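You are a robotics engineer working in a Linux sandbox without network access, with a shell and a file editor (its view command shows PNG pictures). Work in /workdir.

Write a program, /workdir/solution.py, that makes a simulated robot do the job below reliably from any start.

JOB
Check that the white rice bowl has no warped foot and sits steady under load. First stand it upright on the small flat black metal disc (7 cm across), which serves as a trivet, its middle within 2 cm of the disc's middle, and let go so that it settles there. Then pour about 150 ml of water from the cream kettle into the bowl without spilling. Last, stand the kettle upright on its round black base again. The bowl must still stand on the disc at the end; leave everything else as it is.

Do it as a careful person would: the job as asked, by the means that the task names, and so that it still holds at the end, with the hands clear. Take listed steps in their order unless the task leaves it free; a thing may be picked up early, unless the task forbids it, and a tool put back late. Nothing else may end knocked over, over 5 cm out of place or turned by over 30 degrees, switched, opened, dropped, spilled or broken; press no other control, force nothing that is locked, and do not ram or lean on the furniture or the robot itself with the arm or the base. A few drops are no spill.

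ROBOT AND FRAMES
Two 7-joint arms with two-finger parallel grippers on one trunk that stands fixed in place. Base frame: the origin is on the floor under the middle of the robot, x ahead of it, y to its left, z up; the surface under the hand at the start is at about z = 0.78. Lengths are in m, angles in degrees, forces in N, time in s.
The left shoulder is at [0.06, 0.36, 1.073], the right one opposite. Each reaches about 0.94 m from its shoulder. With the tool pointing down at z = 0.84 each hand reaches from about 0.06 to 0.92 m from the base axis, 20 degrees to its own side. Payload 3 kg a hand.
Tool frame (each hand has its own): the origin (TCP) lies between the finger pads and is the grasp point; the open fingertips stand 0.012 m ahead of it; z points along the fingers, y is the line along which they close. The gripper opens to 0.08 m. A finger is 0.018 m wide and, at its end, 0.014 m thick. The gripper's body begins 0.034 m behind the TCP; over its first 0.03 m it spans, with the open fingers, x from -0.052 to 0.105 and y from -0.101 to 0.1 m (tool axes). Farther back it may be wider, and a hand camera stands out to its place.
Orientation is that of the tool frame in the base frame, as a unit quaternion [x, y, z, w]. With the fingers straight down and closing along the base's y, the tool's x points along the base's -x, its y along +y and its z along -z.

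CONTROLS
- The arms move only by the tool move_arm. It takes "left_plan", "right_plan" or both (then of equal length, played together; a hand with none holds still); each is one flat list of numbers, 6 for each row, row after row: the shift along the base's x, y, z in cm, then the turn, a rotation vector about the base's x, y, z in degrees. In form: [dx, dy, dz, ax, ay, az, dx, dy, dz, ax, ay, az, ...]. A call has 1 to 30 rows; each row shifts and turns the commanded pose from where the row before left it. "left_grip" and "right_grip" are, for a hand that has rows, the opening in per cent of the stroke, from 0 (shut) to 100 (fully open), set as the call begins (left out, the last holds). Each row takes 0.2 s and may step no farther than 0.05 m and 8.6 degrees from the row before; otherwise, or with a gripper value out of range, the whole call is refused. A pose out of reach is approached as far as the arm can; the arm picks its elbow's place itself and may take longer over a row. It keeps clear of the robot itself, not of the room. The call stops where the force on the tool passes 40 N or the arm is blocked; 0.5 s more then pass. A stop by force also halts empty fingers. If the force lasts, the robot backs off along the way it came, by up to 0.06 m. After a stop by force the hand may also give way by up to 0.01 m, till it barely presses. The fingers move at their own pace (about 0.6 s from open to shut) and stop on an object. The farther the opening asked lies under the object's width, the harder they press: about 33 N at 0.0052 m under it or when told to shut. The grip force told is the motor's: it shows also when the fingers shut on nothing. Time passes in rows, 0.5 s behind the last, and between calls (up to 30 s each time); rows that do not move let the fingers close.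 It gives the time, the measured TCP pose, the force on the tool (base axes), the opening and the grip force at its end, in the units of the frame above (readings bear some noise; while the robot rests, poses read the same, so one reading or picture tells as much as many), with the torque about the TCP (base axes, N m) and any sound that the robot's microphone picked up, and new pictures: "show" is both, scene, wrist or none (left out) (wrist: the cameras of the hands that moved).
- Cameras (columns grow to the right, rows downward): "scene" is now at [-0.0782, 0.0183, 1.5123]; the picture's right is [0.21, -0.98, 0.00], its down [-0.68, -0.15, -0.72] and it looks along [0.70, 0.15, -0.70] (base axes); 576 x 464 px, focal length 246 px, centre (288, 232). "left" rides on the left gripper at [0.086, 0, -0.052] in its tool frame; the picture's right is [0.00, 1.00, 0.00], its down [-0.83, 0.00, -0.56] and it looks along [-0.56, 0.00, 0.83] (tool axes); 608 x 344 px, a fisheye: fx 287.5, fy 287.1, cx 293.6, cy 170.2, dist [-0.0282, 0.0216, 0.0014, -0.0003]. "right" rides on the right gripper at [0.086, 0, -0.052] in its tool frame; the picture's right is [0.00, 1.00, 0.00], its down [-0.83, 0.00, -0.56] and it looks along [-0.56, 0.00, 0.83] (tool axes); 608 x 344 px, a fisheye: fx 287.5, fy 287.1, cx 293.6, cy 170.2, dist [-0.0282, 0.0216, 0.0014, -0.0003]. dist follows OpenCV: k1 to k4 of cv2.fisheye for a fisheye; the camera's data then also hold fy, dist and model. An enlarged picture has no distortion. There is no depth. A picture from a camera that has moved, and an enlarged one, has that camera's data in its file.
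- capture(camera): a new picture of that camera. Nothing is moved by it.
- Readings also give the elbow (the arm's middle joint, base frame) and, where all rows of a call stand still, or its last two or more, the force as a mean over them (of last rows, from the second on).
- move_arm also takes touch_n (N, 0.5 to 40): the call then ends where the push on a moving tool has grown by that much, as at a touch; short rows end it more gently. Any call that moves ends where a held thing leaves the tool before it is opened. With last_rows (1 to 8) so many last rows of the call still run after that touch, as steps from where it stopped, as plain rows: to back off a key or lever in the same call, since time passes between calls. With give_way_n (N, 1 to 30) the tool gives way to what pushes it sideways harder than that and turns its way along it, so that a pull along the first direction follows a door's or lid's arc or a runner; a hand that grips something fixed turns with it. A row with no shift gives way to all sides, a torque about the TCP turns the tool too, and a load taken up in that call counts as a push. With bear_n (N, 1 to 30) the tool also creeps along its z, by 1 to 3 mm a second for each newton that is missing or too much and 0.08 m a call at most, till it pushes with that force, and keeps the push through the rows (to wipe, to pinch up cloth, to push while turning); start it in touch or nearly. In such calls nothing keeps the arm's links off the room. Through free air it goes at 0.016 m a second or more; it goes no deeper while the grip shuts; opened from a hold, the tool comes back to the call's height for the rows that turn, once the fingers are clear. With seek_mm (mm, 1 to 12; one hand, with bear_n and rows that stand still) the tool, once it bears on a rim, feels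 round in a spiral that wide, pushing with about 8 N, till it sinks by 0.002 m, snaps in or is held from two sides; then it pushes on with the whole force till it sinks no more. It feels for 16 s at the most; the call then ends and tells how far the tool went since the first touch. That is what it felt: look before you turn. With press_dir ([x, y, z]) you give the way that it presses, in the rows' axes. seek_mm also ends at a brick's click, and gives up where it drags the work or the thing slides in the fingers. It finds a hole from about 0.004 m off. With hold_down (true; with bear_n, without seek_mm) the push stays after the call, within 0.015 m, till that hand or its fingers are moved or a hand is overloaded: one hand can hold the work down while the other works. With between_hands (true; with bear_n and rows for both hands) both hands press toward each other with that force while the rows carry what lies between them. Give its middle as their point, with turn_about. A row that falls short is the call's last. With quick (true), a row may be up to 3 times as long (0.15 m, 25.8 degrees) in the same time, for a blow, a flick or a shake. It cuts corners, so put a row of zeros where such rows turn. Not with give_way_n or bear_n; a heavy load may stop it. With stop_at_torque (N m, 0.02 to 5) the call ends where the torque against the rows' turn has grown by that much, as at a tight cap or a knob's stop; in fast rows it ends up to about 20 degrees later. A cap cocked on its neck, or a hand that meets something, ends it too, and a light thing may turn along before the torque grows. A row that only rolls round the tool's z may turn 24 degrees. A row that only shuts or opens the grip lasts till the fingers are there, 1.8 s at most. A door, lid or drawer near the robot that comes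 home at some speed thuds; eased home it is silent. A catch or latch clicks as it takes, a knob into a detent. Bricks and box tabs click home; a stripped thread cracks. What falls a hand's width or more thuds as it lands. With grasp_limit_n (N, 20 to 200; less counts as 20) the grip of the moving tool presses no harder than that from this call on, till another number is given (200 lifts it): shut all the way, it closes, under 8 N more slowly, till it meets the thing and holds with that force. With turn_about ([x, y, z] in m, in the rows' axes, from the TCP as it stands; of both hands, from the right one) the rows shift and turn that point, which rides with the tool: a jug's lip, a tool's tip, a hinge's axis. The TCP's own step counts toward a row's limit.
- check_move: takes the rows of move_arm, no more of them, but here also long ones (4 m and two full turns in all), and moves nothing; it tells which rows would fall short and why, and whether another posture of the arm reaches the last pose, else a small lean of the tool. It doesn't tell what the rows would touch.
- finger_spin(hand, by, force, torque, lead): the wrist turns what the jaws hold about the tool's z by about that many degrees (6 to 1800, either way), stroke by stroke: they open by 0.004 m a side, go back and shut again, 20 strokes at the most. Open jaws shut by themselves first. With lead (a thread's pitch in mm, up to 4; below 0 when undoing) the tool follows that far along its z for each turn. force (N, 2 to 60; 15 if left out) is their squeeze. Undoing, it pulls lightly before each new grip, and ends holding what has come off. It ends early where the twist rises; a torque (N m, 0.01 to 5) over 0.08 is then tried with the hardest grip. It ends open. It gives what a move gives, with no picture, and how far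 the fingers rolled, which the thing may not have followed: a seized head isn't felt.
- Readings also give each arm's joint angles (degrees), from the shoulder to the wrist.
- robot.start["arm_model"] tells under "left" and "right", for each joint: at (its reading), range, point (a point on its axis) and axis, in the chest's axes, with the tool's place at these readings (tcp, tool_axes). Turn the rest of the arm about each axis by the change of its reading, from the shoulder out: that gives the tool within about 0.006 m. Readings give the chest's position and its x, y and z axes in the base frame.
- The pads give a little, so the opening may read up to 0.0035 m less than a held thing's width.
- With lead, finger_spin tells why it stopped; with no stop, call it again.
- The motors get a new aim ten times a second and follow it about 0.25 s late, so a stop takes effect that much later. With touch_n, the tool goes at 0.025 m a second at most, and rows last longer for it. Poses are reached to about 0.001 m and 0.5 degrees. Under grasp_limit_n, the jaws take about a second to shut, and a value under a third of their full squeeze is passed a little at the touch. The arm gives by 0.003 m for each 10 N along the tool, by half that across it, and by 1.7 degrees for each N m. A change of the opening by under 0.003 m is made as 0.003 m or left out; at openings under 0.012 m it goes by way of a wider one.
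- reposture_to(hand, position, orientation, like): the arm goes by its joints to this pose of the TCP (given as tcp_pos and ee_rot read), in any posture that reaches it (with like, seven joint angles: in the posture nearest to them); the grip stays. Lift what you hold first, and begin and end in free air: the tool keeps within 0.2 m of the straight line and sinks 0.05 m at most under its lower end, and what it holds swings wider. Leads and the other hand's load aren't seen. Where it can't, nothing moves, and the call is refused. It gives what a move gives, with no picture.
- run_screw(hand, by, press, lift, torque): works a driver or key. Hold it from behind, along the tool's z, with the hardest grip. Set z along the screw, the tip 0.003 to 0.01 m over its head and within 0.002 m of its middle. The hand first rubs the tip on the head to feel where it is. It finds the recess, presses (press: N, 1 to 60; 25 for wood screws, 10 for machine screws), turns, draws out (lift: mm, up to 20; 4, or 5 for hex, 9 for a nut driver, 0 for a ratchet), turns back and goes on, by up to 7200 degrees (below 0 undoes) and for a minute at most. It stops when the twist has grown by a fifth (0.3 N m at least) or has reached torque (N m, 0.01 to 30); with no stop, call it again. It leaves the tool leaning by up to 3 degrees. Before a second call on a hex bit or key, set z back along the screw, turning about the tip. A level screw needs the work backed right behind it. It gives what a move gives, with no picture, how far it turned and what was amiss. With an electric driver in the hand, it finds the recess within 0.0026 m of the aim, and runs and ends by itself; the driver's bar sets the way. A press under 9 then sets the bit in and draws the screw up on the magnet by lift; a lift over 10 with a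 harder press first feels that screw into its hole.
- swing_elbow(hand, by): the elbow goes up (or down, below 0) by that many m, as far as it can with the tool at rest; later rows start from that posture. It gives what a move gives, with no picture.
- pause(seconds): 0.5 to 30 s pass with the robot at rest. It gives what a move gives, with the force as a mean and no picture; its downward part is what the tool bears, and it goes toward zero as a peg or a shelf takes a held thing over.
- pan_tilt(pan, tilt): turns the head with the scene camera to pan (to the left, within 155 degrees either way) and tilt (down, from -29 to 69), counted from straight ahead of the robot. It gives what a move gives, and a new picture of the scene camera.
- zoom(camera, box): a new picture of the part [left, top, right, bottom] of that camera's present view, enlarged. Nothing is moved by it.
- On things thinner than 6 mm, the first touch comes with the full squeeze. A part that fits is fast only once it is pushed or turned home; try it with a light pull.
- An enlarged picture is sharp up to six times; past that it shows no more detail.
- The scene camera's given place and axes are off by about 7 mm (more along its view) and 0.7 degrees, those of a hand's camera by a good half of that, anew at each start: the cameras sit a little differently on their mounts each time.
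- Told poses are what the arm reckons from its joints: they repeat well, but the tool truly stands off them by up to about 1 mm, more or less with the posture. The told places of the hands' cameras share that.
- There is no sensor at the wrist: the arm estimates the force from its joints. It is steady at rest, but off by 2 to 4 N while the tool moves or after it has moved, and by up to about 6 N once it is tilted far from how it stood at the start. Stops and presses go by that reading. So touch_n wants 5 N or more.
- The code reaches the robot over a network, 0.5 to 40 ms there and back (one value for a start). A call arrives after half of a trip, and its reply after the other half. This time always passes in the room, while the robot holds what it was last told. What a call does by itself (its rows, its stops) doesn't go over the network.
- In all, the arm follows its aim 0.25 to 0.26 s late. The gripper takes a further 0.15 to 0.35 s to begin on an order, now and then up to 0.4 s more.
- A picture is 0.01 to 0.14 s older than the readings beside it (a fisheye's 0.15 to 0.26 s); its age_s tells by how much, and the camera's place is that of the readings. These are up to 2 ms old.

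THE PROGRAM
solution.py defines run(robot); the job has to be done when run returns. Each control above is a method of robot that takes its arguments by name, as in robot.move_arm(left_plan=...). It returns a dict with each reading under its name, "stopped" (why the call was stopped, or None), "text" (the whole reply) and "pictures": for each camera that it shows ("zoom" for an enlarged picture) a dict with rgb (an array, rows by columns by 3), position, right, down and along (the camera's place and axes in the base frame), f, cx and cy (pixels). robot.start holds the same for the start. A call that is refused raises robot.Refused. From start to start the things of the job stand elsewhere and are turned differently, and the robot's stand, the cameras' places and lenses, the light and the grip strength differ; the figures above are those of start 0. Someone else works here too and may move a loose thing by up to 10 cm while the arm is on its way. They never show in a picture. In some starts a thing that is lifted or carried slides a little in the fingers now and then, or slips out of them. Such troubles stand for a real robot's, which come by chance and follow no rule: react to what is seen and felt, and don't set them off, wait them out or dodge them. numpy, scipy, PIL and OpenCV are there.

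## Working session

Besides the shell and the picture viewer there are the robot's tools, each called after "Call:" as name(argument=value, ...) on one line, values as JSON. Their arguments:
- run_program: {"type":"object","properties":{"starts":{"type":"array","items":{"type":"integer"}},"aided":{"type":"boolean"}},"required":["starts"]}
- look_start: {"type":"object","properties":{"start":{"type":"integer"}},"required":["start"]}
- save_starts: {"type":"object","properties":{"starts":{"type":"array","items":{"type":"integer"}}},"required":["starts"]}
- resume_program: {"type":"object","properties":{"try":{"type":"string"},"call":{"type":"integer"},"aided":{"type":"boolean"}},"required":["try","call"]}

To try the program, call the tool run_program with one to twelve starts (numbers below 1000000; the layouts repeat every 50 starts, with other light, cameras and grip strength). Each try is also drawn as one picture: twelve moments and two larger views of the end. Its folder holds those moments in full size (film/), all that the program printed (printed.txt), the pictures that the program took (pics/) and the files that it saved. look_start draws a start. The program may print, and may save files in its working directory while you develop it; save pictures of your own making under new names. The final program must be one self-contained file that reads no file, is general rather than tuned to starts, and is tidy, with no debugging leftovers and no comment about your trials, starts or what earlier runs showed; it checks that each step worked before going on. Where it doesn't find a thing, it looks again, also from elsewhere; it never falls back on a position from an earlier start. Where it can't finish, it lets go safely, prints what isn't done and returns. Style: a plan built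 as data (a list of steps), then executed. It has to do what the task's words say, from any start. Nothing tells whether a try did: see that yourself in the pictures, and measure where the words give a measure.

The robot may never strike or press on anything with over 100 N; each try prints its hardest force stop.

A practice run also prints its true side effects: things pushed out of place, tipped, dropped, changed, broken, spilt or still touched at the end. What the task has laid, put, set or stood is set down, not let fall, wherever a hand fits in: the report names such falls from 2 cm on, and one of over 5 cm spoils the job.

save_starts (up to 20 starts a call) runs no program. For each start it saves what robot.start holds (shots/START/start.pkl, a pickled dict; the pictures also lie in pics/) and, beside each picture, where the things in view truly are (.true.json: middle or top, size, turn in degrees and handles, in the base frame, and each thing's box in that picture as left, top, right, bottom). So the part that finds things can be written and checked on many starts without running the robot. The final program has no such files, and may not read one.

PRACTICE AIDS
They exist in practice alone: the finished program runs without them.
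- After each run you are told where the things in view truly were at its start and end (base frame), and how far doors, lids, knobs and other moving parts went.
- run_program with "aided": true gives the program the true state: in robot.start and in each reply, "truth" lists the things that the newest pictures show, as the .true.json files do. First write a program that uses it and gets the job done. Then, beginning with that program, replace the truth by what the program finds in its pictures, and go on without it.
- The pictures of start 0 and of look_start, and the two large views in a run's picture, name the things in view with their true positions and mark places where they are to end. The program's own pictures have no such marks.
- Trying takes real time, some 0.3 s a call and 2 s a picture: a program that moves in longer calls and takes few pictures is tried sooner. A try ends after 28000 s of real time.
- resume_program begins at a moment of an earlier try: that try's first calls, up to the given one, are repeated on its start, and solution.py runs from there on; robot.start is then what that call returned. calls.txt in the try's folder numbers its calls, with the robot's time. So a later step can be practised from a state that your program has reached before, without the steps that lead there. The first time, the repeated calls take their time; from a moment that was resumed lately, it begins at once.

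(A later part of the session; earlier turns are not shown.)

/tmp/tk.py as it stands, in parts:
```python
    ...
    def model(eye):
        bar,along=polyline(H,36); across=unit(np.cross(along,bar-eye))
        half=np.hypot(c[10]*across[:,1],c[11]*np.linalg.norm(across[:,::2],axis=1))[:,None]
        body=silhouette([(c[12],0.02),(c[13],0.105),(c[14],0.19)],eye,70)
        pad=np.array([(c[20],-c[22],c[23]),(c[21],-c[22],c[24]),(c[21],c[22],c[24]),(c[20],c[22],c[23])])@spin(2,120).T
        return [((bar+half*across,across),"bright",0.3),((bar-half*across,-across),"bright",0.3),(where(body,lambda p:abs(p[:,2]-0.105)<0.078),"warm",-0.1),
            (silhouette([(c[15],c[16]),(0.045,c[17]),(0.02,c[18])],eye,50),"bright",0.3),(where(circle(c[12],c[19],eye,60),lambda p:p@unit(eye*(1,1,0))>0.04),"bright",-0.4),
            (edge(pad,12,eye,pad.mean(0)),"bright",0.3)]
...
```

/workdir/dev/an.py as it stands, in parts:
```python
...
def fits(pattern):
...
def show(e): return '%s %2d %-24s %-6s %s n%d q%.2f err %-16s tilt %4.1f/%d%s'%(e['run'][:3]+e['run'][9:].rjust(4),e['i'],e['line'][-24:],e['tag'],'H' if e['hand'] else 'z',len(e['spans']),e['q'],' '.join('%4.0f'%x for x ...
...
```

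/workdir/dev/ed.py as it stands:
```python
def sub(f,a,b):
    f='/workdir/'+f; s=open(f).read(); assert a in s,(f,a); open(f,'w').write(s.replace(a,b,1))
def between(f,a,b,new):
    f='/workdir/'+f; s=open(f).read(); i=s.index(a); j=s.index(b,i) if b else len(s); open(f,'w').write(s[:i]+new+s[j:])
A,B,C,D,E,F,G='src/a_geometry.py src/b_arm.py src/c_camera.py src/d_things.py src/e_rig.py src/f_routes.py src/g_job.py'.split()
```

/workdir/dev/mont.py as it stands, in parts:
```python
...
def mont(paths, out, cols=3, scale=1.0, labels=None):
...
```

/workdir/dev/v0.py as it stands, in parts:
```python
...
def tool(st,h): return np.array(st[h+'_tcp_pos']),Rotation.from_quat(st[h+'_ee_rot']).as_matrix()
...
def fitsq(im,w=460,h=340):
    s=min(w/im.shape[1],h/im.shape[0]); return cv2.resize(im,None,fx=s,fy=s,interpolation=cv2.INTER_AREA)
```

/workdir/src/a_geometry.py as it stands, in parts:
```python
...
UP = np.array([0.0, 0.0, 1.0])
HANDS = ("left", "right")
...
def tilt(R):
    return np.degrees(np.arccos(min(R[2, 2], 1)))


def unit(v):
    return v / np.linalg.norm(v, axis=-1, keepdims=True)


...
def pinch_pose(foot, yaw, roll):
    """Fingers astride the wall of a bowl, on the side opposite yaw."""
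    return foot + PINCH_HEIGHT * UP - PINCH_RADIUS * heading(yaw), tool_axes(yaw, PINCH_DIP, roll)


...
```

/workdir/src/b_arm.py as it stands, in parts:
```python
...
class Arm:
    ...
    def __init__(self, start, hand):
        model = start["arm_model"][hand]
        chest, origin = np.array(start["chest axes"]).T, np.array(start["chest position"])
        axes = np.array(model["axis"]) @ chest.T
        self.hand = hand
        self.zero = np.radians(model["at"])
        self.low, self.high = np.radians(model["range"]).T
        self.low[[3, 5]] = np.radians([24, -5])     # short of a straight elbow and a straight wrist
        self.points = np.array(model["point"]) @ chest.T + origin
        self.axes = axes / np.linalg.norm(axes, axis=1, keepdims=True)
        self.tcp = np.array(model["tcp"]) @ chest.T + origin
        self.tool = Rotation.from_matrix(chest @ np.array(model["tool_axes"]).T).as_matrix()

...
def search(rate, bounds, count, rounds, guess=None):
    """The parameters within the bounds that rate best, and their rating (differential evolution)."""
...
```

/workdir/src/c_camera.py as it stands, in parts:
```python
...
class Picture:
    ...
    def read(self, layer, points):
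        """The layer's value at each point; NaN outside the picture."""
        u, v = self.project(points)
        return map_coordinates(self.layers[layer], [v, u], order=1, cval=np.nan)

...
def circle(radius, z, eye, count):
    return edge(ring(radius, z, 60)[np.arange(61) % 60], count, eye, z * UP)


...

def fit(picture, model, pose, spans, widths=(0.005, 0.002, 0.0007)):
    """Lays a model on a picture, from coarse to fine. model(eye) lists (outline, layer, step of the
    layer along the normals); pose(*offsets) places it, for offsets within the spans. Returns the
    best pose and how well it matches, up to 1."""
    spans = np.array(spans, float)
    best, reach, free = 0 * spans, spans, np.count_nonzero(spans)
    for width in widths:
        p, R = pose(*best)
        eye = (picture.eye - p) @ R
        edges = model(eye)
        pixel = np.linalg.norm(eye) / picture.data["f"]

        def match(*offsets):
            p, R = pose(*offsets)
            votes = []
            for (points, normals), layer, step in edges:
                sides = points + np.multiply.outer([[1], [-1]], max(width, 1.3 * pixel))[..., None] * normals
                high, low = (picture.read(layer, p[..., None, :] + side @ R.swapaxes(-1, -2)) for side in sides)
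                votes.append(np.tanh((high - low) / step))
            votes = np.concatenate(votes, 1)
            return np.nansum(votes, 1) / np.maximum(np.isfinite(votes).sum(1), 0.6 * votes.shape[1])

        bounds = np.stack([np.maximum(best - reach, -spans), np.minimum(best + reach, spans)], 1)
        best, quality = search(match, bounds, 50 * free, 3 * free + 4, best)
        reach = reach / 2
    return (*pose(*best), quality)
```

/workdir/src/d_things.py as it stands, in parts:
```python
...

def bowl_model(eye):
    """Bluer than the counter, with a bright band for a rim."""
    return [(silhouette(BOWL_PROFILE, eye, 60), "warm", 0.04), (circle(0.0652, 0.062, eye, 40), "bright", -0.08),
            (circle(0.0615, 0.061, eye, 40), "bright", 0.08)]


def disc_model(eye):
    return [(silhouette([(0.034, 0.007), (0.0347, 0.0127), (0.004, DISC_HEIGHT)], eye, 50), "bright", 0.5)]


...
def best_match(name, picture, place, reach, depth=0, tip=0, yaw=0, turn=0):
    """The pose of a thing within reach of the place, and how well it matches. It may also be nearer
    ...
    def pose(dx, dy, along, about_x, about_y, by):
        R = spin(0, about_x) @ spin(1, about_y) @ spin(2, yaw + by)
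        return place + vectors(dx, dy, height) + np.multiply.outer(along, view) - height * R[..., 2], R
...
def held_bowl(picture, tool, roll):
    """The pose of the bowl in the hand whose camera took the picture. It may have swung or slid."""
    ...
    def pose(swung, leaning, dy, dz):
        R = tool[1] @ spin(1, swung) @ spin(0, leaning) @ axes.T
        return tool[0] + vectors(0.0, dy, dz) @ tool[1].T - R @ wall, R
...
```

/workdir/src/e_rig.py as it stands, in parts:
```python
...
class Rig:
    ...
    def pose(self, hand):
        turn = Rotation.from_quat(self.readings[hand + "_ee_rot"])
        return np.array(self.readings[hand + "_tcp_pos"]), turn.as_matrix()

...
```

```bash
cd /workdir; export OMP_NUM_THREADS=1; cat > /tmp/t1.py <<'E'
exec(open('/workdir/dev/an.py').read())
E=[e for e in fits('022') if e['tag']=='bowl']
for e in E: print(show(e))
e=E[5]; print(e['T']['rice bowl'], e['T']['burner cap'])
E
python /tmp/t1.py
```

```text
022 101  1 survey/find              bowl   z n2 q0.48 err    6   -8   -1   tilt  0.0/0
022 101  9 pick_bowl                bowl   H n2 q0.49 err   -2    1   -1   tilt  0.0/0
022 101 10 pick_bowl                bowl   H n5 q0.47 err   -2   -1    1   tilt  0.9/0
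022 101 12 place_bowl/over_disc     bowl   H n5 q0.28 err  -12   -9   17   tilt 10.3/2
022 101 14 place_bowl/over_disc     bowl   H n5 q0.34 err   -9   -8    8   tilt  6.5/13
022 101 15 place_bowl               bowl   H n5 q0.48 err   -4   -1    3   tilt  3.6/3
022 101 16 place_bowl               bowl   z n2 q0.25 err    6   -8    3   tilt  0.0/3
022 101 20 survey/find              bowl   z n2 q0.26 err   -2    0    0   tilt  0.0/3
022 107  1 survey/find              bowl   z n2 q0.40 err    7   -0   -1   tilt  0.0/0
022 107  9 pick_bowl                bowl   H n2 q0.45 err   -1   -0   -1   tilt  0.0/0
022 107 10 pick_bowl                bowl   H n5 q0.35 err   -2   -0    1   tilt  0.2/0
022 107 12 place_bowl/over_disc     bowl   H n5 q0.29 err   -6   -8   17   tilt 12.6/0
022 107 14 place_bowl/over_disc     bowl   H n5 q0.46 err    1    1    1   tilt 13.1/13
022 107 15 place_bowl               bowl   H n5 q0.52 err   -3   -0    3   tilt  5.2/5
022 107 16 place_bowl               bowl   z n2 q0.28 err    5   -6    3   tilt  0.0/5
022 107 20 survey/find              bowl   z n2 q0.26 err    4    4    0   tilt  0.0/5
022 109  1 survey/find              bowl   z n2 q0.30 err    9   11   -1   tilt  0.0/0
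022 109  9 pick_bowl                bowl   H n2 q0.55 err   -4   -0   -1   tilt  0.0/0
022 109 10 pick_bowl                bowl   H n5 q0.41 err   -6    1    2   tilt  2.4/0
022 109 12 place_bowl/over_disc     bowl   H n5 q0.38 err   -4   -5    3   tilt  1.8/3
022 109 14 place_bowl/over_disc     bowl   H n5 q0.31 err  -10   -4    2   tilt  3.2/1
022 109 15 place_bowl               bowl   H n5 q0.43 err   -1   -0    2   tilt  7.1/7
022 109 16 place_bowl               bowl   z n2 q0.23 err   -0    6    2   tilt  0.0/7
022 109 20 survey/find              bowl   z n2 q0.23 err    8   12    1   tilt  0.0/7
022 109 21 survey/find              bowl   z n2 q0.07 err  520 -577    1   tilt  0.0/7
022 109 22 survey/find              bowl   z n2 q0.06 err  513 -503    1   tilt  0.0/7
022 109 33 survey/find              bowl   z n2 q0.21 err   10    9    1   tilt  0.0/7
022 109 34 survey/find              bowl   z n2 q0.05 err   22   23    1   tilt  0.0/7
022 109 35 survey/find              bowl   z n2 q0.07 err   37    3    1   tilt  0.0/7
022 109 46 survey/find              bowl   z n2 q0.24 err    3    8    1   tilt  0.0/7
022 109 47 survey/find              bowl   z n2 q0.06 err   18   21    1   tilt  0.0/7
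022 109 48 survey/find              bowl   z n2 q0.07 err   33   12    1   tilt  0.0/7
022 109 59 survey/find              bowl   z n2 q0.20 err   13   14    1   tilt  0.0/7
022 109 60 survey/find              bowl   z n2 q0.07 err  513 -585    1   tilt  0.0/7
022 109 61 survey/find              bowl   z n2 q0.09 err  507 -244    1   tilt  0.0/7
022 109 72 survey/find              bowl   z n2 q0.23 err    8   12    1   tilt  0.0/7
022 109 73 survey/find              bowl   z n2 q0.10 err  551 -596    1   tilt  0.0/7
022 109 74 survey/find              bowl   z n2 q0.07 err   11   18    1   tilt  0.0/7
022 109 85 survey/find              bowl   z n2 q0.22 err    9   11    1   tilt  0.0/7
022 109 86 survey/find              bowl   z n2 q0.08 err  541 -596    1   tilt  0.0/7
022 109 87 survey/find              bowl   z n2 q0.06 err   27    7    1   tilt  0.0/7
022 109 98 survey/find              bowl   z n2 q0.24 err    3    8    1   tilt  0.0/7
022 109 99 survey/find              bowl   z n2 q0.05 err  517 -724    1   tilt  0.0/7
022 109 100 survey/find              bowl   z n2 q0.06 err   34   15    1   tilt  0.0/7
022 109 111 survey/find              bowl   z n2 q0.21 err    5    7    1   tilt  0.0/7
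022 109 112 survey/find              bowl   z n2 q0.08 err  502 -513    1   tilt  0.0/7
022 109 113 survey/find              bowl   z n2 q0.10 err  522 -245    1   tilt  0.0/7
022 109 124 survey/find              bowl   z n2 q0.23 err    1    6    1   tilt  0.0/7
022 109 125 survey/find              bowl   z n2 q0.08 err  552 -594    1   tilt  0.0/7
022 109 126 survey/find              bowl   z n2 q0.06 err   22   36    1   tilt  0.0/7
022 109 137 survey/find              bowl   z n2 q0.21 err   10    9    1   tilt  0.0/7
022 109 138 survey/find              bowl   z n2 q0.07 err   19   19    1   tilt  0.0/7
022 109 139 survey/find              bowl   z n2 q0.06 err   38   13    1   tilt  0.0/7
022 109 150 survey/find              bowl   z n2 q0.24 err    3    8    1   tilt  0.0/7
022 109 151 survey/find              bowl   z n2 q0.09 err  562 -594    1   tilt  0.0/7
022 109 152 survey/find              bowl   z n2 q0.10 err    3    5    1   tilt  0.0/7
022 109 163 survey/find              bowl   z n2 q0.21 err   14   12    1   tilt  0.0/7
022 109 164 survey/find              bowl   z n2 q0.10 err  527 -523    1   tilt  0.0/7
022 109 165 survey/find              bowl   z n2 q0.06 err  481 -633    1   tilt  0.0/7
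022 109 176 survey/find              bowl   z n2 q0.23 err   -0    6    1   tilt  0.0/7
022 109 177 survey/find              bowl   z n2 q0.06 err   31   11    1   tilt  0.0/7
022 109 178 survey/find              bowl   z n2 q0.07 err  528 -589    1   tilt  0.0/7
022 109 189 survey/find              bowl   z n2 q0.21 err   10    9    1   tilt  0.0/7
022 109 190 survey/find              bowl   z n2 q0.09 err  511 -512    1   tilt  0.0/7
022 109 191 survey/find              bowl   z n2 q0.06 err  533 -704    1   tilt  0.0/7
022 109 202 survey/find              bowl   z n2 q0.23 err    3    8    1   tilt  0.0/7
022 109 203 survey/find              bowl   z n2 q0.06 err   69    4    1   tilt  0.0/7
022 109 204 survey/find              bowl   z n2 q0.07 err  533 -519    1   tilt  0.0/7
022 109 215 survey/find              bowl   z n2 q0.21 err    5    8    1   tilt  0.0/7
022 109 216 survey/find              bowl   z n2 q0.07 err  513 -519    1   tilt  0.0/7
022 109 217 survey/find              bowl   z n2 q0.11 err  537 -252    1   tilt  0.0/7
022 109 228 survey/find              bowl   z n2 q0.22 err    8   12    1   tilt  0.0/7
022 109 229 survey/find              bowl   z n2 q0.07 err  547 -594    1   tilt  0.0/7
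022 109 230 survey/find              bowl   z n2 q0.07 err  547 -595    1   tilt  0.0/7
022 109 241 survey/find              bowl   z n2 q0.22 err   10    9    1   tilt  0.0/7
022 109 242 survey/find              bowl   z n2 q0.08 err  479 -577    1   tilt  0.0/7
022 109 243 survey/find              bowl   z n2 q0.08 err   31    9    1   tilt  0.0/7
022 109 254 survey/find              bowl   z n2 q0.23 err    3    8    1   tilt  0.0/7
022 109 255 survey/find              bowl   z n2 q0.07 err   23   38    1   tilt  0.0/7
022 109 256 survey/find              bowl   z n2 q0.08 err  541 -591    1   tilt  0.0/7
022 109 267 survey/find              bowl   z n2 q0.23 err    6    8    1   tilt  0.0/7
022 109 268 survey/find              bowl   z n2 q0.08 err  536 -524    1   tilt  0.0/7
022 109 269 survey/find              bowl   z n2 q0.08 err  552 -594    1   tilt  0.0/7
022 114  1 survey/find              bowl   z n2 q0.52 err  -11    9   -1   tilt  0.0/0
022 114  9 pick_bowl                bowl   H n2 q0.53 err   -0    2   -1   tilt  0.0/0
022 114 10 pick_bowl                bowl   H n5 q0.40 err   -2    1    2   tilt  0.6/0
022 114 12 place_bowl/over_disc     bowl   H n5 q0.41 err   -0    0    2   tilt  1.0/0
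022 114 14 place_bowl/over_disc     bowl   H n5 q0.42 err    1    3    3   tilt  1.2/1
022 114 15 place_bowl               bowl   H n5 q0.61 err   -1    3    4   tilt  2.7/2
022 114 16 place_bowl               bowl   z n2 q0.47 err  -11    4    4   tilt  0.0/2
022 114 20 survey/find              bowl   z n2 q0.39 err    2    4    0   tilt  0.0/2
022 115  1 survey/find              bowl   z n2 q0.48 err   -6    7   -1   tilt  0.0/0
022 115  9 pick_bowl                bowl   H n2 q0.44 err   -2    2   -1   tilt  0.0/0
022 115 10 pick_bowl                bowl   H n5 q0.37 err   -2    2    1   tilt  0.7/0
022 115 12 place_bowl/over_disc     bowl   H n5 q0.29 err   -5   -6   18   tilt 13.4/1
022 115 15 survey/find              bowl   z n2 q0.49 err   -7    8   -1   tilt  0.0/0
022 115 23 pick_bowl                bowl   H n2 q0.40 err   -1    3   -1   tilt  0.0/0
022 115 24 pick_bowl                bowl   H n5 q0.40 err   -1    2    1   tilt  1.5/0
022 115 26 place_bowl/over_disc     bowl   H n5 q0.19 err   -4    8    8   tilt 15.8/0
022 115 28 survey/find              bowl   z n2 q0.49 err   -6    7   -1   tilt  0.0/0
022 115 36 pick_bowl                bowl   H n2 q0.43 err   -1    3   -1   tilt  0.0/0
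022 115 37 pick_bowl                bowl   H n5 q0.36 err   -0    2    1   tilt  1.4/0
022 115 39 place_bowl/over_disc     bowl   H n5 q0.24 err  -10  -10   14   tilt 18.0/1
022 115 41 survey/find              bowl   z n2 q0.49 err   -6    7   -1   tilt  0.0/0
022 115 49 pick_bowl                bowl   H n2 q0.42 err   -0    3   -1   tilt  0.0/0
022 115 50 pick_bowl                bowl   H n5 q0.40 err    0    3    1   tilt  1.5/0
022 115 52 place_bowl/over_disc     bowl   H n5 q0.23 err   -8  -11   19   tilt 16.9/1
022 115 54 survey/find              bowl   z n2 q0.49 err   -7    8   -1   tilt  0.0/0
022 115 62 pick_bowl                bowl   H n2 q0.40 err   -1    4   -1   tilt  0.0/0
022 115 63 pick_bowl                bowl   H n5 q0.38 err   -1    3    1   tilt  1.4/0
022 115 65 place_bowl/over_disc     bowl   H n5 q0.37 err   -1    1    1   tilt  1.6/2
022 115 68 survey/find              bowl   z n2 q0.48 err   -6    8   -1   tilt  0.0/0
022 115 76 pick_bowl                bowl   H n2 q0.40 err   -1    4   -1   tilt  0.0/0
022 115 77 pick_bowl                bowl   H n5 q0.39 err   -0    3    1   tilt  1.4/0
022 115 79 place_bowl/over_disc     bowl   H n5 q0.36 err   -3    1    1   tilt  2.0/1
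022 115 81 place_bowl/over_disc     bowl   H n5 q0.27 err  -13    1   -0   tilt  4.3/0
022 115 82 place_bowl               bowl   H n5 q0.57 err   -1    1    2   tilt  5.6/5
022 115 83 place_bowl               bowl   z n2 q0.26 err   -7    8    2   tilt  0.0/5
022 115 87 survey/find              bowl   z n2 q0.28 err    2   -3    0   tilt  0.0/5
022 119  1 survey/find              bowl   z n2 q0.27 err   14   16   -1   tilt  0.0/0
022 119  9 pick_bowl                bowl   H n2 q0.56 err   -3    0   -1   tilt  0.0/0
022 119 10 pick_bowl                bowl   H n5 q0.17 err  -39  -45   13   tilt 13.6/0
022 119 12 survey/find              bowl   z n2 q0.29 err   15   18   -1   tilt  0.0/0
022 119 20 pick_bowl                bowl   H n2 q0.59 err   -3    1   -1   tilt  0.0/0
022 119 21 pick_bowl                bowl   H n5 q0.45 err   -2    1    0   tilt  0.6/0
022 119 23 place_bowl/over_disc     bowl   H n5 q0.51 err   -2    0    1   tilt  5.0/5
022 119 26 survey/find              bowl   z n2 q0.29 err   22   16   -1   tilt  0.0/0
022 119 34 pick_bowl                bowl   H n2 q0.60 err   -3   -0   -1   tilt  0.0/0
022 119 35 pick_bowl                bowl   H n5 q0.44 err   -3   -0    0   tilt  1.2/0
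022 119 37 place_bowl/over_disc     bowl   H n5 q0.45 err   -2    0    1   tilt  0.6/1
022 119 39 place_bowl/over_disc     bowl   H n5 q0.19 err  -14    3   22   tilt 12.7/0
022 119 41 survey/find              bowl   z n2 q0.28 err   23   17   -1   tilt  0.0/0
022 119 49 pick_bowl                bowl   H n2 q0.56 err   -3   -0   -1   tilt  0.0/0
022 119 50 pick_bowl                bowl   H n5 q0.44 err   -3   -0    0   tilt  0.7/0
022 119 52 place_bowl/over_disc     bowl   H n5 q0.50 err   -3   -1    2   tilt  5.4/6
022 119 54 place_bowl/over_disc     bowl   H n5 q0.39 err   -2   -1    2   tilt  0.5/1
022 119 55 place_bowl               bowl   H n5 q0.53 err   -4   -2    4   tilt  3.3/3
022 119 56 place_bowl               bowl   z n2 q0.38 err   10   14    4   tilt  0.0/3
022 119 60 survey/find              bowl   z n2 q0.46 err    1    1    0   tilt  0.0/3
022 121  3 survey/find              bowl   z n2 q0.22 err   37   -0   -1   tilt  0.0/0
022 121  4 survey/find              bowl   z n2 q0.08 err -315  649   -1   tilt  0.0/0
022 121  5 survey/find              bowl   z n2 q0.06 err   63   32   -1   tilt  0.0/0
022 121 16 survey/find              bowl   z n2 q0.23 err   43    1   -1   tilt  0.0/0
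022 121 17 survey/find              bowl   z n2 q0.06 err   67  -16   -1   tilt  0.0/0
022 121 18 survey/find              bowl   z n2 q0.07 err -298  682   -1   tilt  0.0/0
022 121 29 survey/find              bowl   z n2 q0.24 err   25    4   -1   tilt  0.0/0
022 121 30 survey/find              bowl   z n2 q0.13 err -315  659   -1   tilt  0.0/0
022 121 31 survey/find              bowl   z n2 q0.05 err   72  -28   -1   tilt  0.0/0
022 121 42 survey/find              bowl   z n2 q0.22 err   46    5   -1   tilt  0.0/0
022 121 43 survey/find              bowl   z n2 q0.07 err   73  -13   -1   tilt  0.0/0
022 121 44 survey/find              bowl   z n2 q0.09 err -307  658   -1   tilt  0.0/0
022 121 55 survey/find              bowl   z n2 q0.23 err   27    3   -1   tilt  0.0/0
022 121 56 survey/find              bowl   z n2 q0.10 err -315  652   -1   tilt  0.0/0
022 121 57 survey/find              bowl   z n2 q0.06 err   65  -38   -1   tilt  0.0/0
022 121 68 survey/find              bowl   z n2 q0.23 err   43    1   -1   tilt  0.0/0
022 121 69 survey/find              bowl   z n2 q0.22 err   32    3   -1   tilt  0.0/0
022 121 70 survey/find              bowl   z n2 q0.06 err  218  -94   -1   tilt  0.0/0
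022 121 81 survey/find              bowl   z n2 q0.22 err   25    4   -1   tilt  0.0/0
022 121 82 survey/find              bowl   z n2 q0.14 err -315  658   -1   tilt  0.0/0
022 121 83 survey/find              bowl   z n2 q0.06 err  148   26   -1   tilt  0.0/0
022 121 94 survey/find              bowl   z n2 q0.22 err   35    6   -1   tilt  0.0/0
022 121 95 survey/find              bowl   z n2 q0.07 err  233  -97   -1   tilt  0.0/0
022 121 96 survey/find              bowl   z n2 q0.21 err   35    7   -1   tilt  0.0/0
022 121 107 survey/find              bowl   z n2 q0.23 err   27    3   -1   tilt  0.0/0
022 121 108 survey/find              bowl   z n2 q0.09 err -315  652   -1   tilt  0.0/0
022 121 109 survey/find              bowl   z n2 q0.22 err   27    2   -1   tilt  0.0/0
022 121 120 survey/find              bowl   z n2 q0.23 err   43    1   -1   tilt  0.0/0
022 121 121 survey/find              bowl   z n2 q0.23 err   32    3   -1   tilt  0.0/0
022 121 122 survey/find              bowl   z n2 q0.06 err   67  -16   -1   tilt  0.0/0
022 121 133 survey/find              bowl   z n2 q0.23 err   25    4   -1   tilt  0.0/0
022 121 134 survey/find              bowl   z n2 q0.07 err  219 -100   -1   tilt  0.0/0
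022 121 135 survey/find              bowl   z n2 q0.13 err -314  649   -1   tilt  0.0/0
022 121 146 survey/find              bowl   z n2 q0.22 err   35    6   -1   tilt  0.0/0
022 121 147 survey/find              bowl   z n2 q0.08 err -302  658   -1   tilt  0.0/0
022 121 148 survey/find              bowl   z n2 q0.07 err  154   41   -1   tilt  0.0/0
022 121 159 survey/find              bowl   z n2 q0.22 err   27    2   -1   tilt  0.0/0
022 121 160 survey/find              bowl   z n2 q0.05 err   59  -16   -1   tilt  0.0/0
022 121 161 survey/find              bowl   z n2 q0.04 err   52   12   -1   tilt  0.0/0
022 121 172 survey/find              bowl   z n2 q0.22 err   43    2   -1   tilt  0.0/0
022 121 173 survey/find              bowl   z n2 q0.23 err   32    3   -1   tilt  0.0/0
022 121 174 survey/find              bowl   z n2 q0.05 err   76   -3   -1   tilt  0.0/0
022 121 185 survey/find              bowl   z n2 q0.23 err   34    1   -1   tilt  0.0/0
022 121 186 survey/find              bowl   z n2 q0.14 err -315  658   -1   tilt  0.0/0
022 121 187 survey/find              bowl   z n2 q0.05 err   77  -35   -1   tilt  0.0/0
022 121 198 survey/find              bowl   z n2 q0.21 err   45    4   -1   tilt  0.0/0
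022 121 199 survey/find              bowl   z n2 q0.06 err   71   -8   -1   tilt  0.0/0
022 121 200 survey/find              bowl   z n2 q0.22 err   35    6   -1   tilt  0.0/0
022 121 211 survey/find              bowl   z n2 q0.23 err   37   -0   -1   tilt  0.0/0
022 121 212 survey/find              bowl   z n2 q0.10 err -315  652   -1   tilt  0.0/0
022 121 213 survey/find              bowl   z n2 q0.22 err   27    2   -1   tilt  0.0/0
022 121 224 survey/find              bowl   z n2 q0.22 err   43    1   -1   tilt  0.0/0
022 121 225 survey/find              bowl   z n2 q0.06 err   68  -16   -1   tilt  0.0/0
022 121 226 survey/find              bowl   z n2 q0.23 err   32    3   -1   tilt  0.0/0
022 121 237 survey/find              bowl   z n2 q0.23 err   25    4   -1   tilt  0.0/0
022 121 238 survey/find              bowl   z n2 q0.14 err -315  658   -1   tilt  0.0/0
022 121 239 survey/find              bowl   z n2 q0.04 err   61  -18   -1   tilt  0.0/0
022 121 250 survey/find              bowl   z n2 q0.22 err   35    7   -1   tilt  0.0/0
022 121 251 survey/find              bowl   z n2 q0.06 err  148   37   -1   tilt  0.0/0
022 121 252 survey/find              bowl   z n2 q0.07 err  220  -90   -1   tilt  0.0/0
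022 121 263 survey/find              bowl   z n2 q0.23 err   27    2   -1   tilt  0.0/0
022 121 264 survey/find              bowl   z n2 q0.05 err   65   40   -1   tilt  0.0/0
022 121 265 survey/find              bowl   z n2 q0.10 err -315  652   -1   tilt  0.0/0
022 121 276 survey/find              bowl   z n2 q0.22 err   33    3   -1   tilt  0.0/0
022 121 277 survey/find              bowl   z n2 q0.22 err   32    3   -1   tilt  0.0/0
022 121 278 survey/find              bowl   z n2 q0.06 err   67  -16   -1   tilt  0.0/0
022 121 289 survey/find              bowl   z n2 q0.23 err   34    1   -1   tilt  0.0/0
022 121 290 survey/find              bowl   z n2 q0.13 err -315  659   -1   tilt  0.0/0
022 121 291 survey/find              bowl   z n2 q0.05 err   78  -35   -1   tilt  0.0/0
022 121 302 survey/find              bowl   z n2 q0.22 err   45    4   -1   tilt  0.0/0
022 121 303 survey/find              bowl   z n2 q0.10 err -307  658   -1   tilt  0.0/0
022 121 304 survey/find              bowl   z n2 q0.05 err   71   -6   -1   tilt  0.0/0
022 138  1 survey/find              bowl   z n2 q0.51 err    2   -1   -1   tilt  0.0/0
022 138  9 pick_bowl                bowl   H n2 q0.40 err   -2    2   -1   tilt  0.0/0
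022 138 10 pick_bowl                bowl   H n5 q0.10 err   39   24   -5   tilt 20.0/0
022 138 12 survey/find              bowl   z n2 q0.51 err    3   -1   -1   tilt  0.0/0
022 138 20 pick_bowl                bowl   H n2 q0.37 err   -2    1   -1   tilt  0.0/0
022 138 21 pick_bowl                bowl   H n5 q0.42 err   -2    0    2   tilt  1.2/0
022 138 23 place_bowl/over_disc     bowl   H n5 q0.28 err  -16   -5   16   tilt 12.3/1
022 138 25 place_bowl/over_disc     bowl   H n5 q0.26 err  -14   -0   -1   tilt 14.3/13
022 138 26 place_bowl               bowl   H n5 q0.54 err   -3    1    2   tilt  2.1/2
022 138 27 place_bowl               bowl   z n2 q0.51 err    2   -1    2   tilt  0.0/2
022 138 31 survey/find              bowl   z n2 q0.47 err   -0    1    0   tilt  0.0/2
{'name': 'rice bowl', 'centre': [0.343, 0.424, 0.828], 'size': [0.132, 0.129, 0.063], 'yaw': 101.0, 'tilt': 3, 'foot_top_z': [0.792, 0.864]} {'name': 'burner cap', 'centre': [0.333, 0.413, 0.788], 'size': [0.07, 0.07, 0.017], 'yaw': 39.0, 'tilt': 0, 'foot_top_z': [0.78, 0.797]}
```

```bash
cd /workdir; export OMP_NUM_THREADS=1; cat > /tmp/t1.py <<'E'
exec(open('/workdir/dev/an.py').read())
E=[e for e in fits('022') if e['tag']=='bowl']
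pick=[(101,12),(115,52),(107,10),(107,15),(109,16),(101,16)]
ims=[]
for s,i in pick:
    e=[e for e in E if e['run'].endswith(str(s)) and e['i']==i][0]
    P=e['P']; rgb=np.asarray(P.data['rgb'])[:,:,::-1]
    w=P.layers['warm']; w=np.uint8(np.clip((w-np.median(w))/0.4*255+128,0,255))
    b=P.layers['bright']; b=np.uint8(np.clip((b-0.5)/0.7*255,0,255))
    ims+=[fitsq(x,520,300) for x in (rgb,cv2.cvtColor(w,8),cv2.cvtColor(b,8))]
mont(ims,'/tmp/m.png',3)
E
python /tmp/t1.py
```

```text
(no output)
```

View /tmp/m.png

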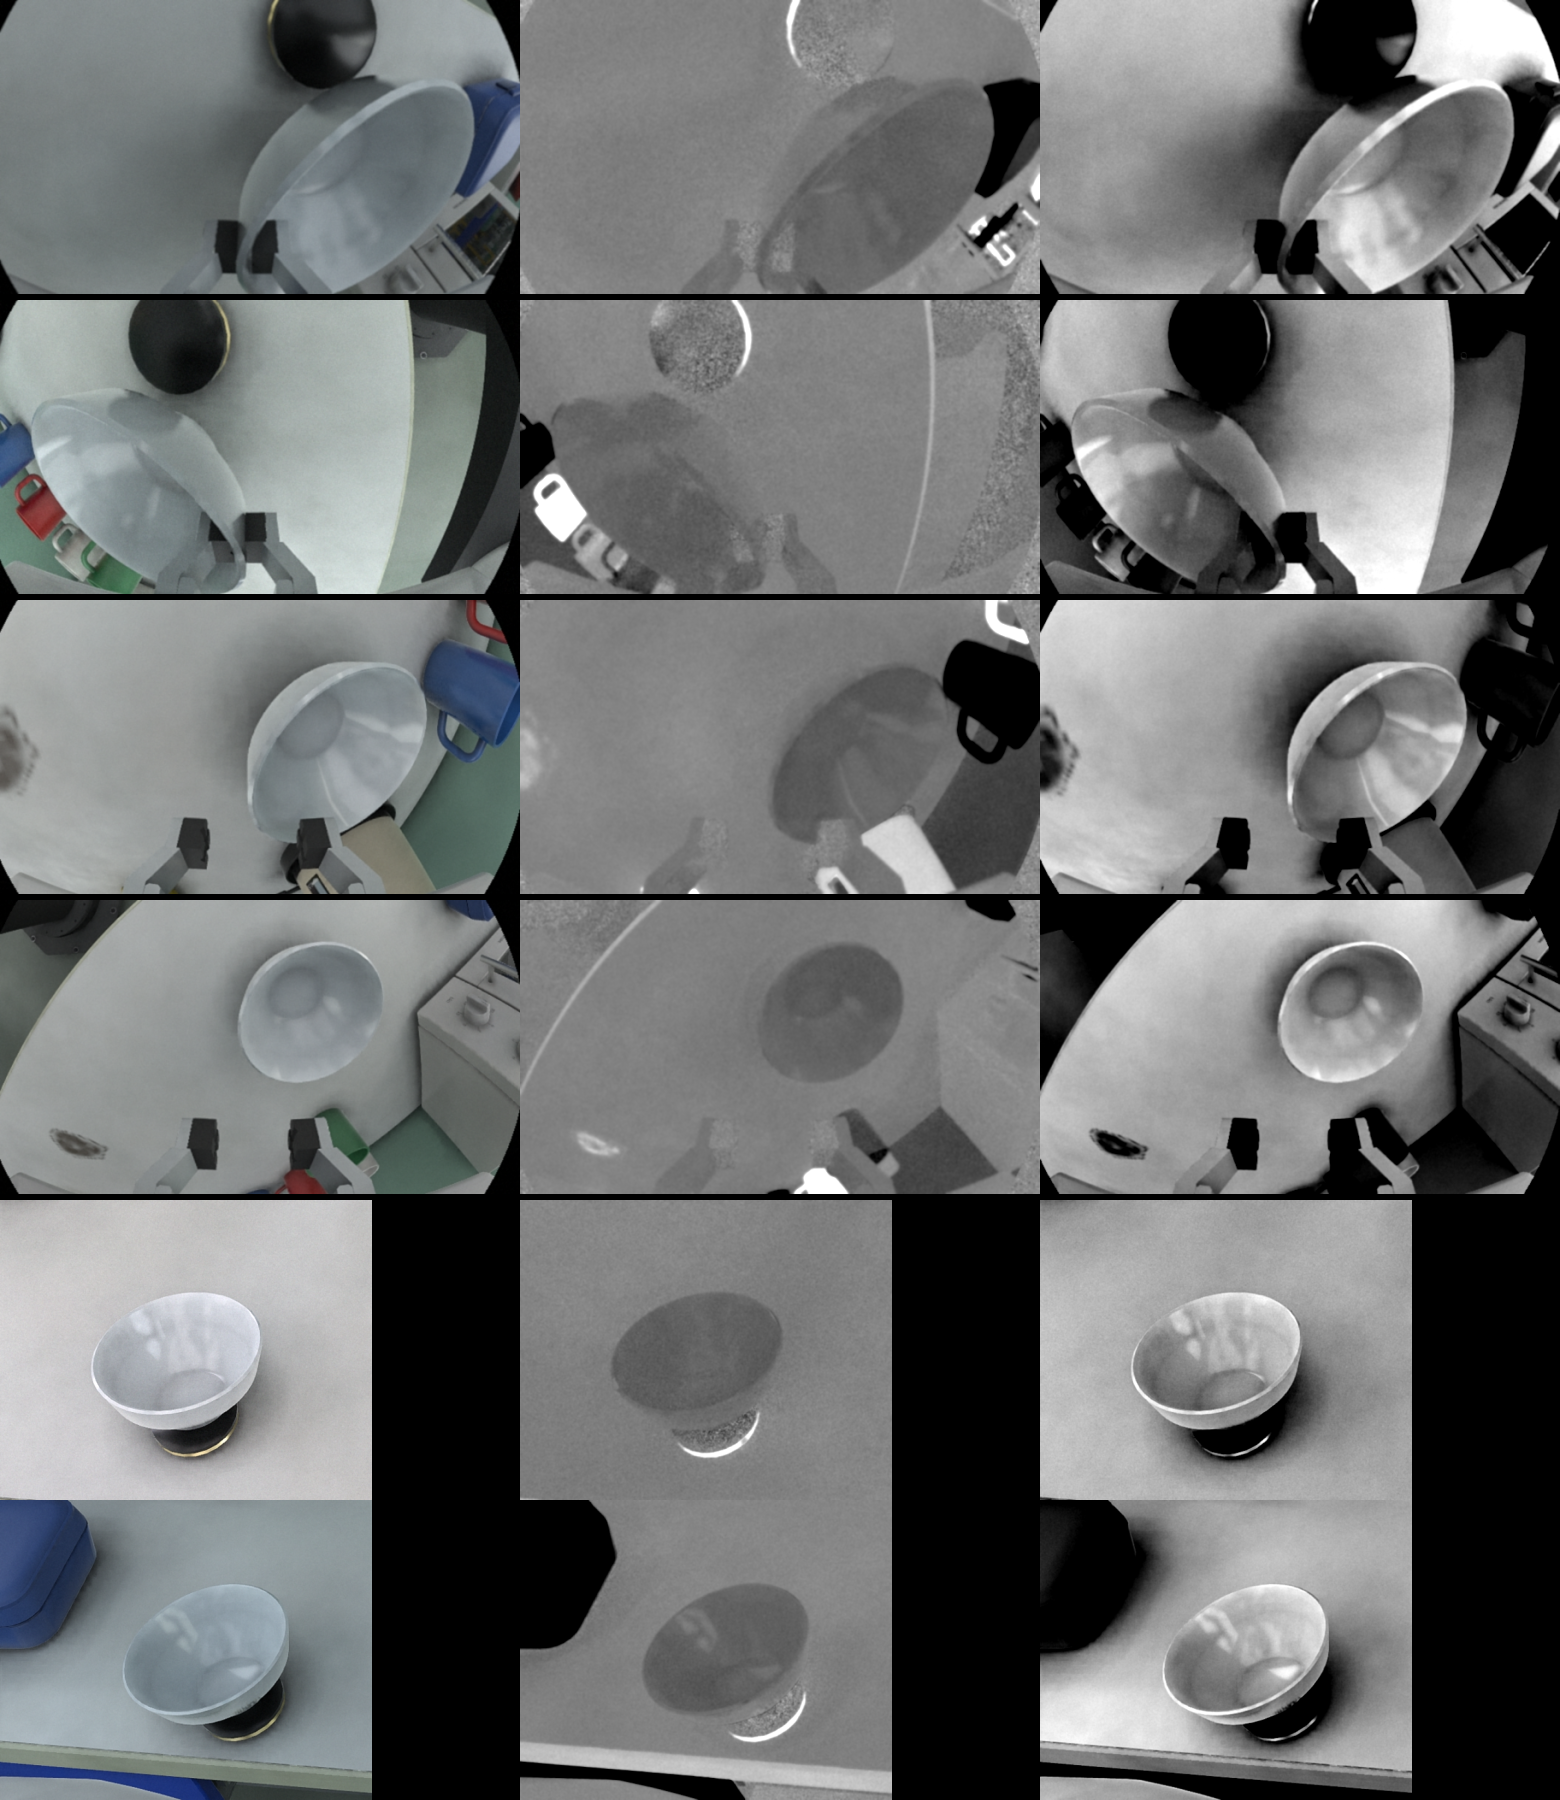

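```bash
cd /workdir; export OMP_NUM_THREADS=1; python - <<'E'
exec(open('dev/ed.py').read())
between(C,'def fit(picture',None,'''def fit(picture, model, pose, spans, widths=(0.005, 0.002, 0.0007)):
    """Lays a model on a picture, from coarse to fine. model(eye) lists (outline, layer, step of the
    layer along the normals); pose(*offsets) places it, for offsets within the spans. Returns the
    best pose and how well it matches, up to 1."""
    spans = np.array(spans, float)
    best, reach, free = 0 * spans, spans, np.count_nonzero(spans)
    for width in widths:
        p, R = pose(*best)
        eye = (picture.eye - p) @ R
        edges = model(eye)
        width = max(width, 1.3 * np.linalg.norm(eye) / picture.data["f"])

        def placed(points, offsets):
            p, R = pose(*offsets)
            return p[..., None, :] + points @ R.swapaxes(-1, -2)

        def match(*offsets):
            votes = np.concatenate([np.tanh((picture.read(layer, placed(points + width * normals, offsets))
                                             - picture.read(layer, placed(points - width * normals, offsets))) / step)
                                    for (points, normals), layer, step in edges], 1)
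            return np.nansum(votes, 1) / np.maximum(np.isfinite(votes).sum(1), 0.6 * votes.shape[1])

        bounds = np.stack([np.maximum(best - reach, -spans), np.minimum(best + reach, spans)], 1)
        best, quality = search(match, bounds, 50 * free, 3 * free + 4, best)
        # The next round keeps each offset to where it moves the outline by a few widths.
        rays = unit(placed(edges[0][0][0], (best + np.vstack([0 * spans, np.diag(spans)])).T) - picture.eye)
        moved = np.linalg.norm(rays[1:] - rays[0], axis=-1).mean(1) * np.linalg.norm(eye)
        reach = spans / np.maximum(moved / (2 * width), 1)
    return (*pose(*best), quality)
''')
between(D,'def bowl_model','def disc_model','''def bowl_model(eye):
    """Bluer inside than the counter, with a bright band for a rim."""
    outer, inner = circle(0.0652, 0.062, eye, 50), circle(0.0615, 0.061, eye, 50)
    return [(outer, "warm", 0.04), (outer, "bright", -0.08), (inner, "bright", 0.08)]


''')
E
cat > dev/bf.py <<'E'
exec(open('/workdir/dev/an.py').read())
E=[e for e in fits('022') if e['tag']=='bowl' and np.linalg.norm(e['err'])<0.06 and e['i']<90 and not(e['run'][-3:] in('121','109') and e['i']>50) and (e['hand'] or e['q']>0.15)]
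def tool_of(e):
    h=min(HANDS,key=lambda h:np.linalg.norm(np.subtract(e['rd'][h+'_tcp_pos'],e['pic']['position']))); return tool(e['rd'],h)
G={}
for e in E:
    P=e['P']; g=e['guess'][0]; t0=time.time()
    if 'over_disc' in e['line']:
        T=tool_of(e); roll=90 if T[1][2,1]*1>0 else -90
        roll=max((90,-90),key=lambda r:(T[1]@pinch_pose(np.zeros(3),0,r)[1].T)[2,2])
        accepted=lambda n,m,v=1:m
        r=held_bowl(P,T,roll); k='held'
    elif e['hand'] and len(e['spans'])==2: r=best_match('bowl',P,g,0.05); k='far'
    elif e['hand'] and 'pick' in e['line']: r=best_match('bowl',P,g,0.015,0.012,10); k='near'
    elif e['hand']: r=best_match('bowl',P,g,0.02,0.02,12); k='placed'
    else: r=best_match('bowl',P,g,0.04,0.06,9*(g[2]>0.79)); k='head%d'%(g[2]>0.79)
    p,R,q=r; c=p+R@(0.0315*UP)
    if not e['hand']: v=unit(c-P.eye); dep=(e['true'][2]-c[2])/v[2]; c=c+dep*v
    else: dep=0
    e['result']=r; e['q']=q
    G.setdefault(k,[]).append('%s/%d q%.2f %s d%.0f t%.0f/%d'%(e['run'][-3:],e['i'],q,','.join('%.0f'%x for x in 1000*(c-e['true'])),dep*1000,tilt(R),e['tilt']))
for k in G: print(k,' | '.join(G[k]))
print(time.time()-t0)
E
python dev/bf.py
```

```text
head0 101/1 q0.56 5,-8,0 d2 t0/0 | 107/1 q0.50 6,-1,0 d13 t0/0 | 109/1 q0.54 9,10,0 d34 t0/0 | 114/1 q0.58 -11,9,0 d2 t0/0 | 115/1 q0.56 -7,8,0 d-5 t0/0 | 115/15 q0.57 -7,8,0 d-5 t0/0 | 115/28 q0.55 -7,7,0 d2 t0/0 | 115/41 q0.55 -6,7,0 d3 t0/0 | 115/54 q0.55 -7,8,0 d-4 t0/0 | 115/68 q0.55 -7,8,0 d2 t0/0 | 119/1 q0.53 16,14,0 d33 t0/0 | 119/12 q0.56 16,16,0 d37 t0/0 | 119/26 q0.55 16,15,0 d37 t0/0 | 119/41 q0.55 17,15,0 d38 t0/0 | 121/3 q0.49 29,2,0 d50 t0/0 | 121/16 q0.52 34,3,0 d55 t0/0 | 121/29 q0.47 27,3,0 d45 t0/0 | 121/42 q0.50 37,6,0 d53 t0/0 | 138/1 q0.57 2,-1,0 d1 t0/0 | 138/12 q0.57 2,-2,0 d7 t0/0
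far 101/9 q0.53 -2,1,-1 d0 t0/0 | 107/9 q0.51 -1,0,-1 d0 t0/0 | 109/9 q0.60 -5,-0,-1 d0 t0/0 | 114/9 q0.57 -1,2,-1 d0 t0/0 | 115/9 q0.46 -2,2,-1 d0 t0/0 | 115/23 q0.39 -1,3,-1 d0 t0/0 | 115/36 q0.41 -1,3,-1 d0 t0/0 | 115/49 q0.40 -0,3,-1 d0 t0/0 | 115/62 q0.39 -1,4,-1 d0 t0/0 | 115/76 q0.40 -1,4,-1 d0 t0/0 | 119/9 q0.57 -3,0,-1 d0 t0/0 | 119/20 q0.60 -3,1,-1 d0 t0/0 | 119/34 q0.62 -3,-0,-1 d0 t0/0 | 119/49 q0.57 -3,-0,-1 d0 t0/0 | 138/9 q0.39 -2,1,-1 d0 t0/0 | 138/20 q0.36 -2,1,-1 d0 t0/0
near 101/10 q0.50 -3,-0,2 d0 t1/0 | 107/10 q0.40 -2,1,2 d0 t0/0 | 109/10 q0.46 -6,0,1 d0 t2/0 | 114/10 q0.45 -3,2,2 d0 t1/0 | 115/10 q0.40 -2,2,1 d0 t1/0 | 115/24 q0.41 -1,2,2 d0 t2/0 | 115/37 q0.41 -1,2,1 d0 t1/0 | 115/50 q0.39 -0,3,1 d0 t1/0 | 115/63 q0.40 -1,3,1 d0 t1/0 | 115/77 q0.41 -1,4,1 d0 t2/0 | 119/21 q0.49 -2,1,0 d0 t1/0 | 119/35 q0.48 -3,-0,1 d0 t1/0 | 119/50 q0.46 -2,-0,0 d0 t1/0 | 138/10 q0.09 72,26,-4 d0 t11/0 | 138/21 q0.42 -1,0,2 d0 t1/0
held 101/12 q0.29 4,3,-2 d0 t5/2 | 101/14 q0.32 4,1,-0 d0 t15/13 | 107/12 q0.47 -1,0,1 d0 t1/0 | 107/14 q0.48 0,1,1 d0 t14/13 | 109/12 q0.28 1,-4,3 d0 t1/3 | 109/14 q0.25 2,-3,3 d0 t3/1 | 114/12 q0.41 0,-1,1 d0 t1/0 | 114/14 q0.39 2,0,2 d0 t1/1 | 115/12 q0.40 1,3,-1 d0 t2/1 | 115/26 q0.35 -0,4,-0 d0 t1/0 | 115/39 q0.36 -2,2,1 d0 t1/1 | 115/52 q0.32 -3,-0,2 d0 t2/1 | 115/65 q0.33 -4,-1,3 d0 t1/2 | 115/79 q0.30 -3,-0,2 d0 t2/1 | 115/81 q0.27 -3,-1,2 d0 t1/0 | 119/23 q0.54 -3,-2,2 d0 t5/5 | 119/37 q0.40 -4,-1,2 d0 t1/1 | 119/39 q0.34 -5,-2,2 d0 t1/0 | 119/52 q0.34 3,1,-2 d0 t7/6 | 119/54 q0.32 3,1,-2 d0 t4/1 | 138/23 q0.32 0,-2,0 d0 t1/1 | 138/25 q0.29 -6,-2,1 d0 t12/13
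placed 101/15 q0.54 -4,-2,4 d0 t4/3 | 107/15 q0.55 -3,-0,3 d0 t6/5 | 109/15 q0.46 -1,-1,3 d0 t7/7 | 114/15 q0.63 -1,3,4 d0 t3/2 | 115/82 q0.56 -1,1,2 d0 t6/5 | 119/55 q0.56 -4,-2,4 d0 t3/3 | 138/26 q0.55 -3,0,3 d0 t2/2
head1 101/16 q0.58 6,-10,0 d-6 t3/3 | 101/20 q0.56 -3,-1,0 d-7 t2/3 | 107/16 q0.58 9,1,0 d12 t5/5 | 107/20 q0.57 1,3,0 d10 t5/5 | 109/16 q0.52 2,10,0 d15 t6/7 | 109/20 q0.51 2,10,0 d14 t6/7 | 109/33 q0.50 3,9,0 d17 t7/7 | 109/46 q0.53 4,12,0 d24 t7/7 | 114/16 q0.53 -9,6,0 d3 t1/2 | 114/20 q0.53 2,4,0 d6 t1/2 | 115/83 q0.64 -5,9,0 d6 t5/5 | 115/87 q0.63 3,-2,0 d10 t5/5 | 119/56 q0.57 13,17,0 d30 t1/3 | 119/60 q0.56 0,0,0 d14 t2/3 | 138/27 q0.65 3,-2,0 d12 t2/2 | 138/31 q0.65 -2,0,0 d11 t3/2
0.27292513847351074
```

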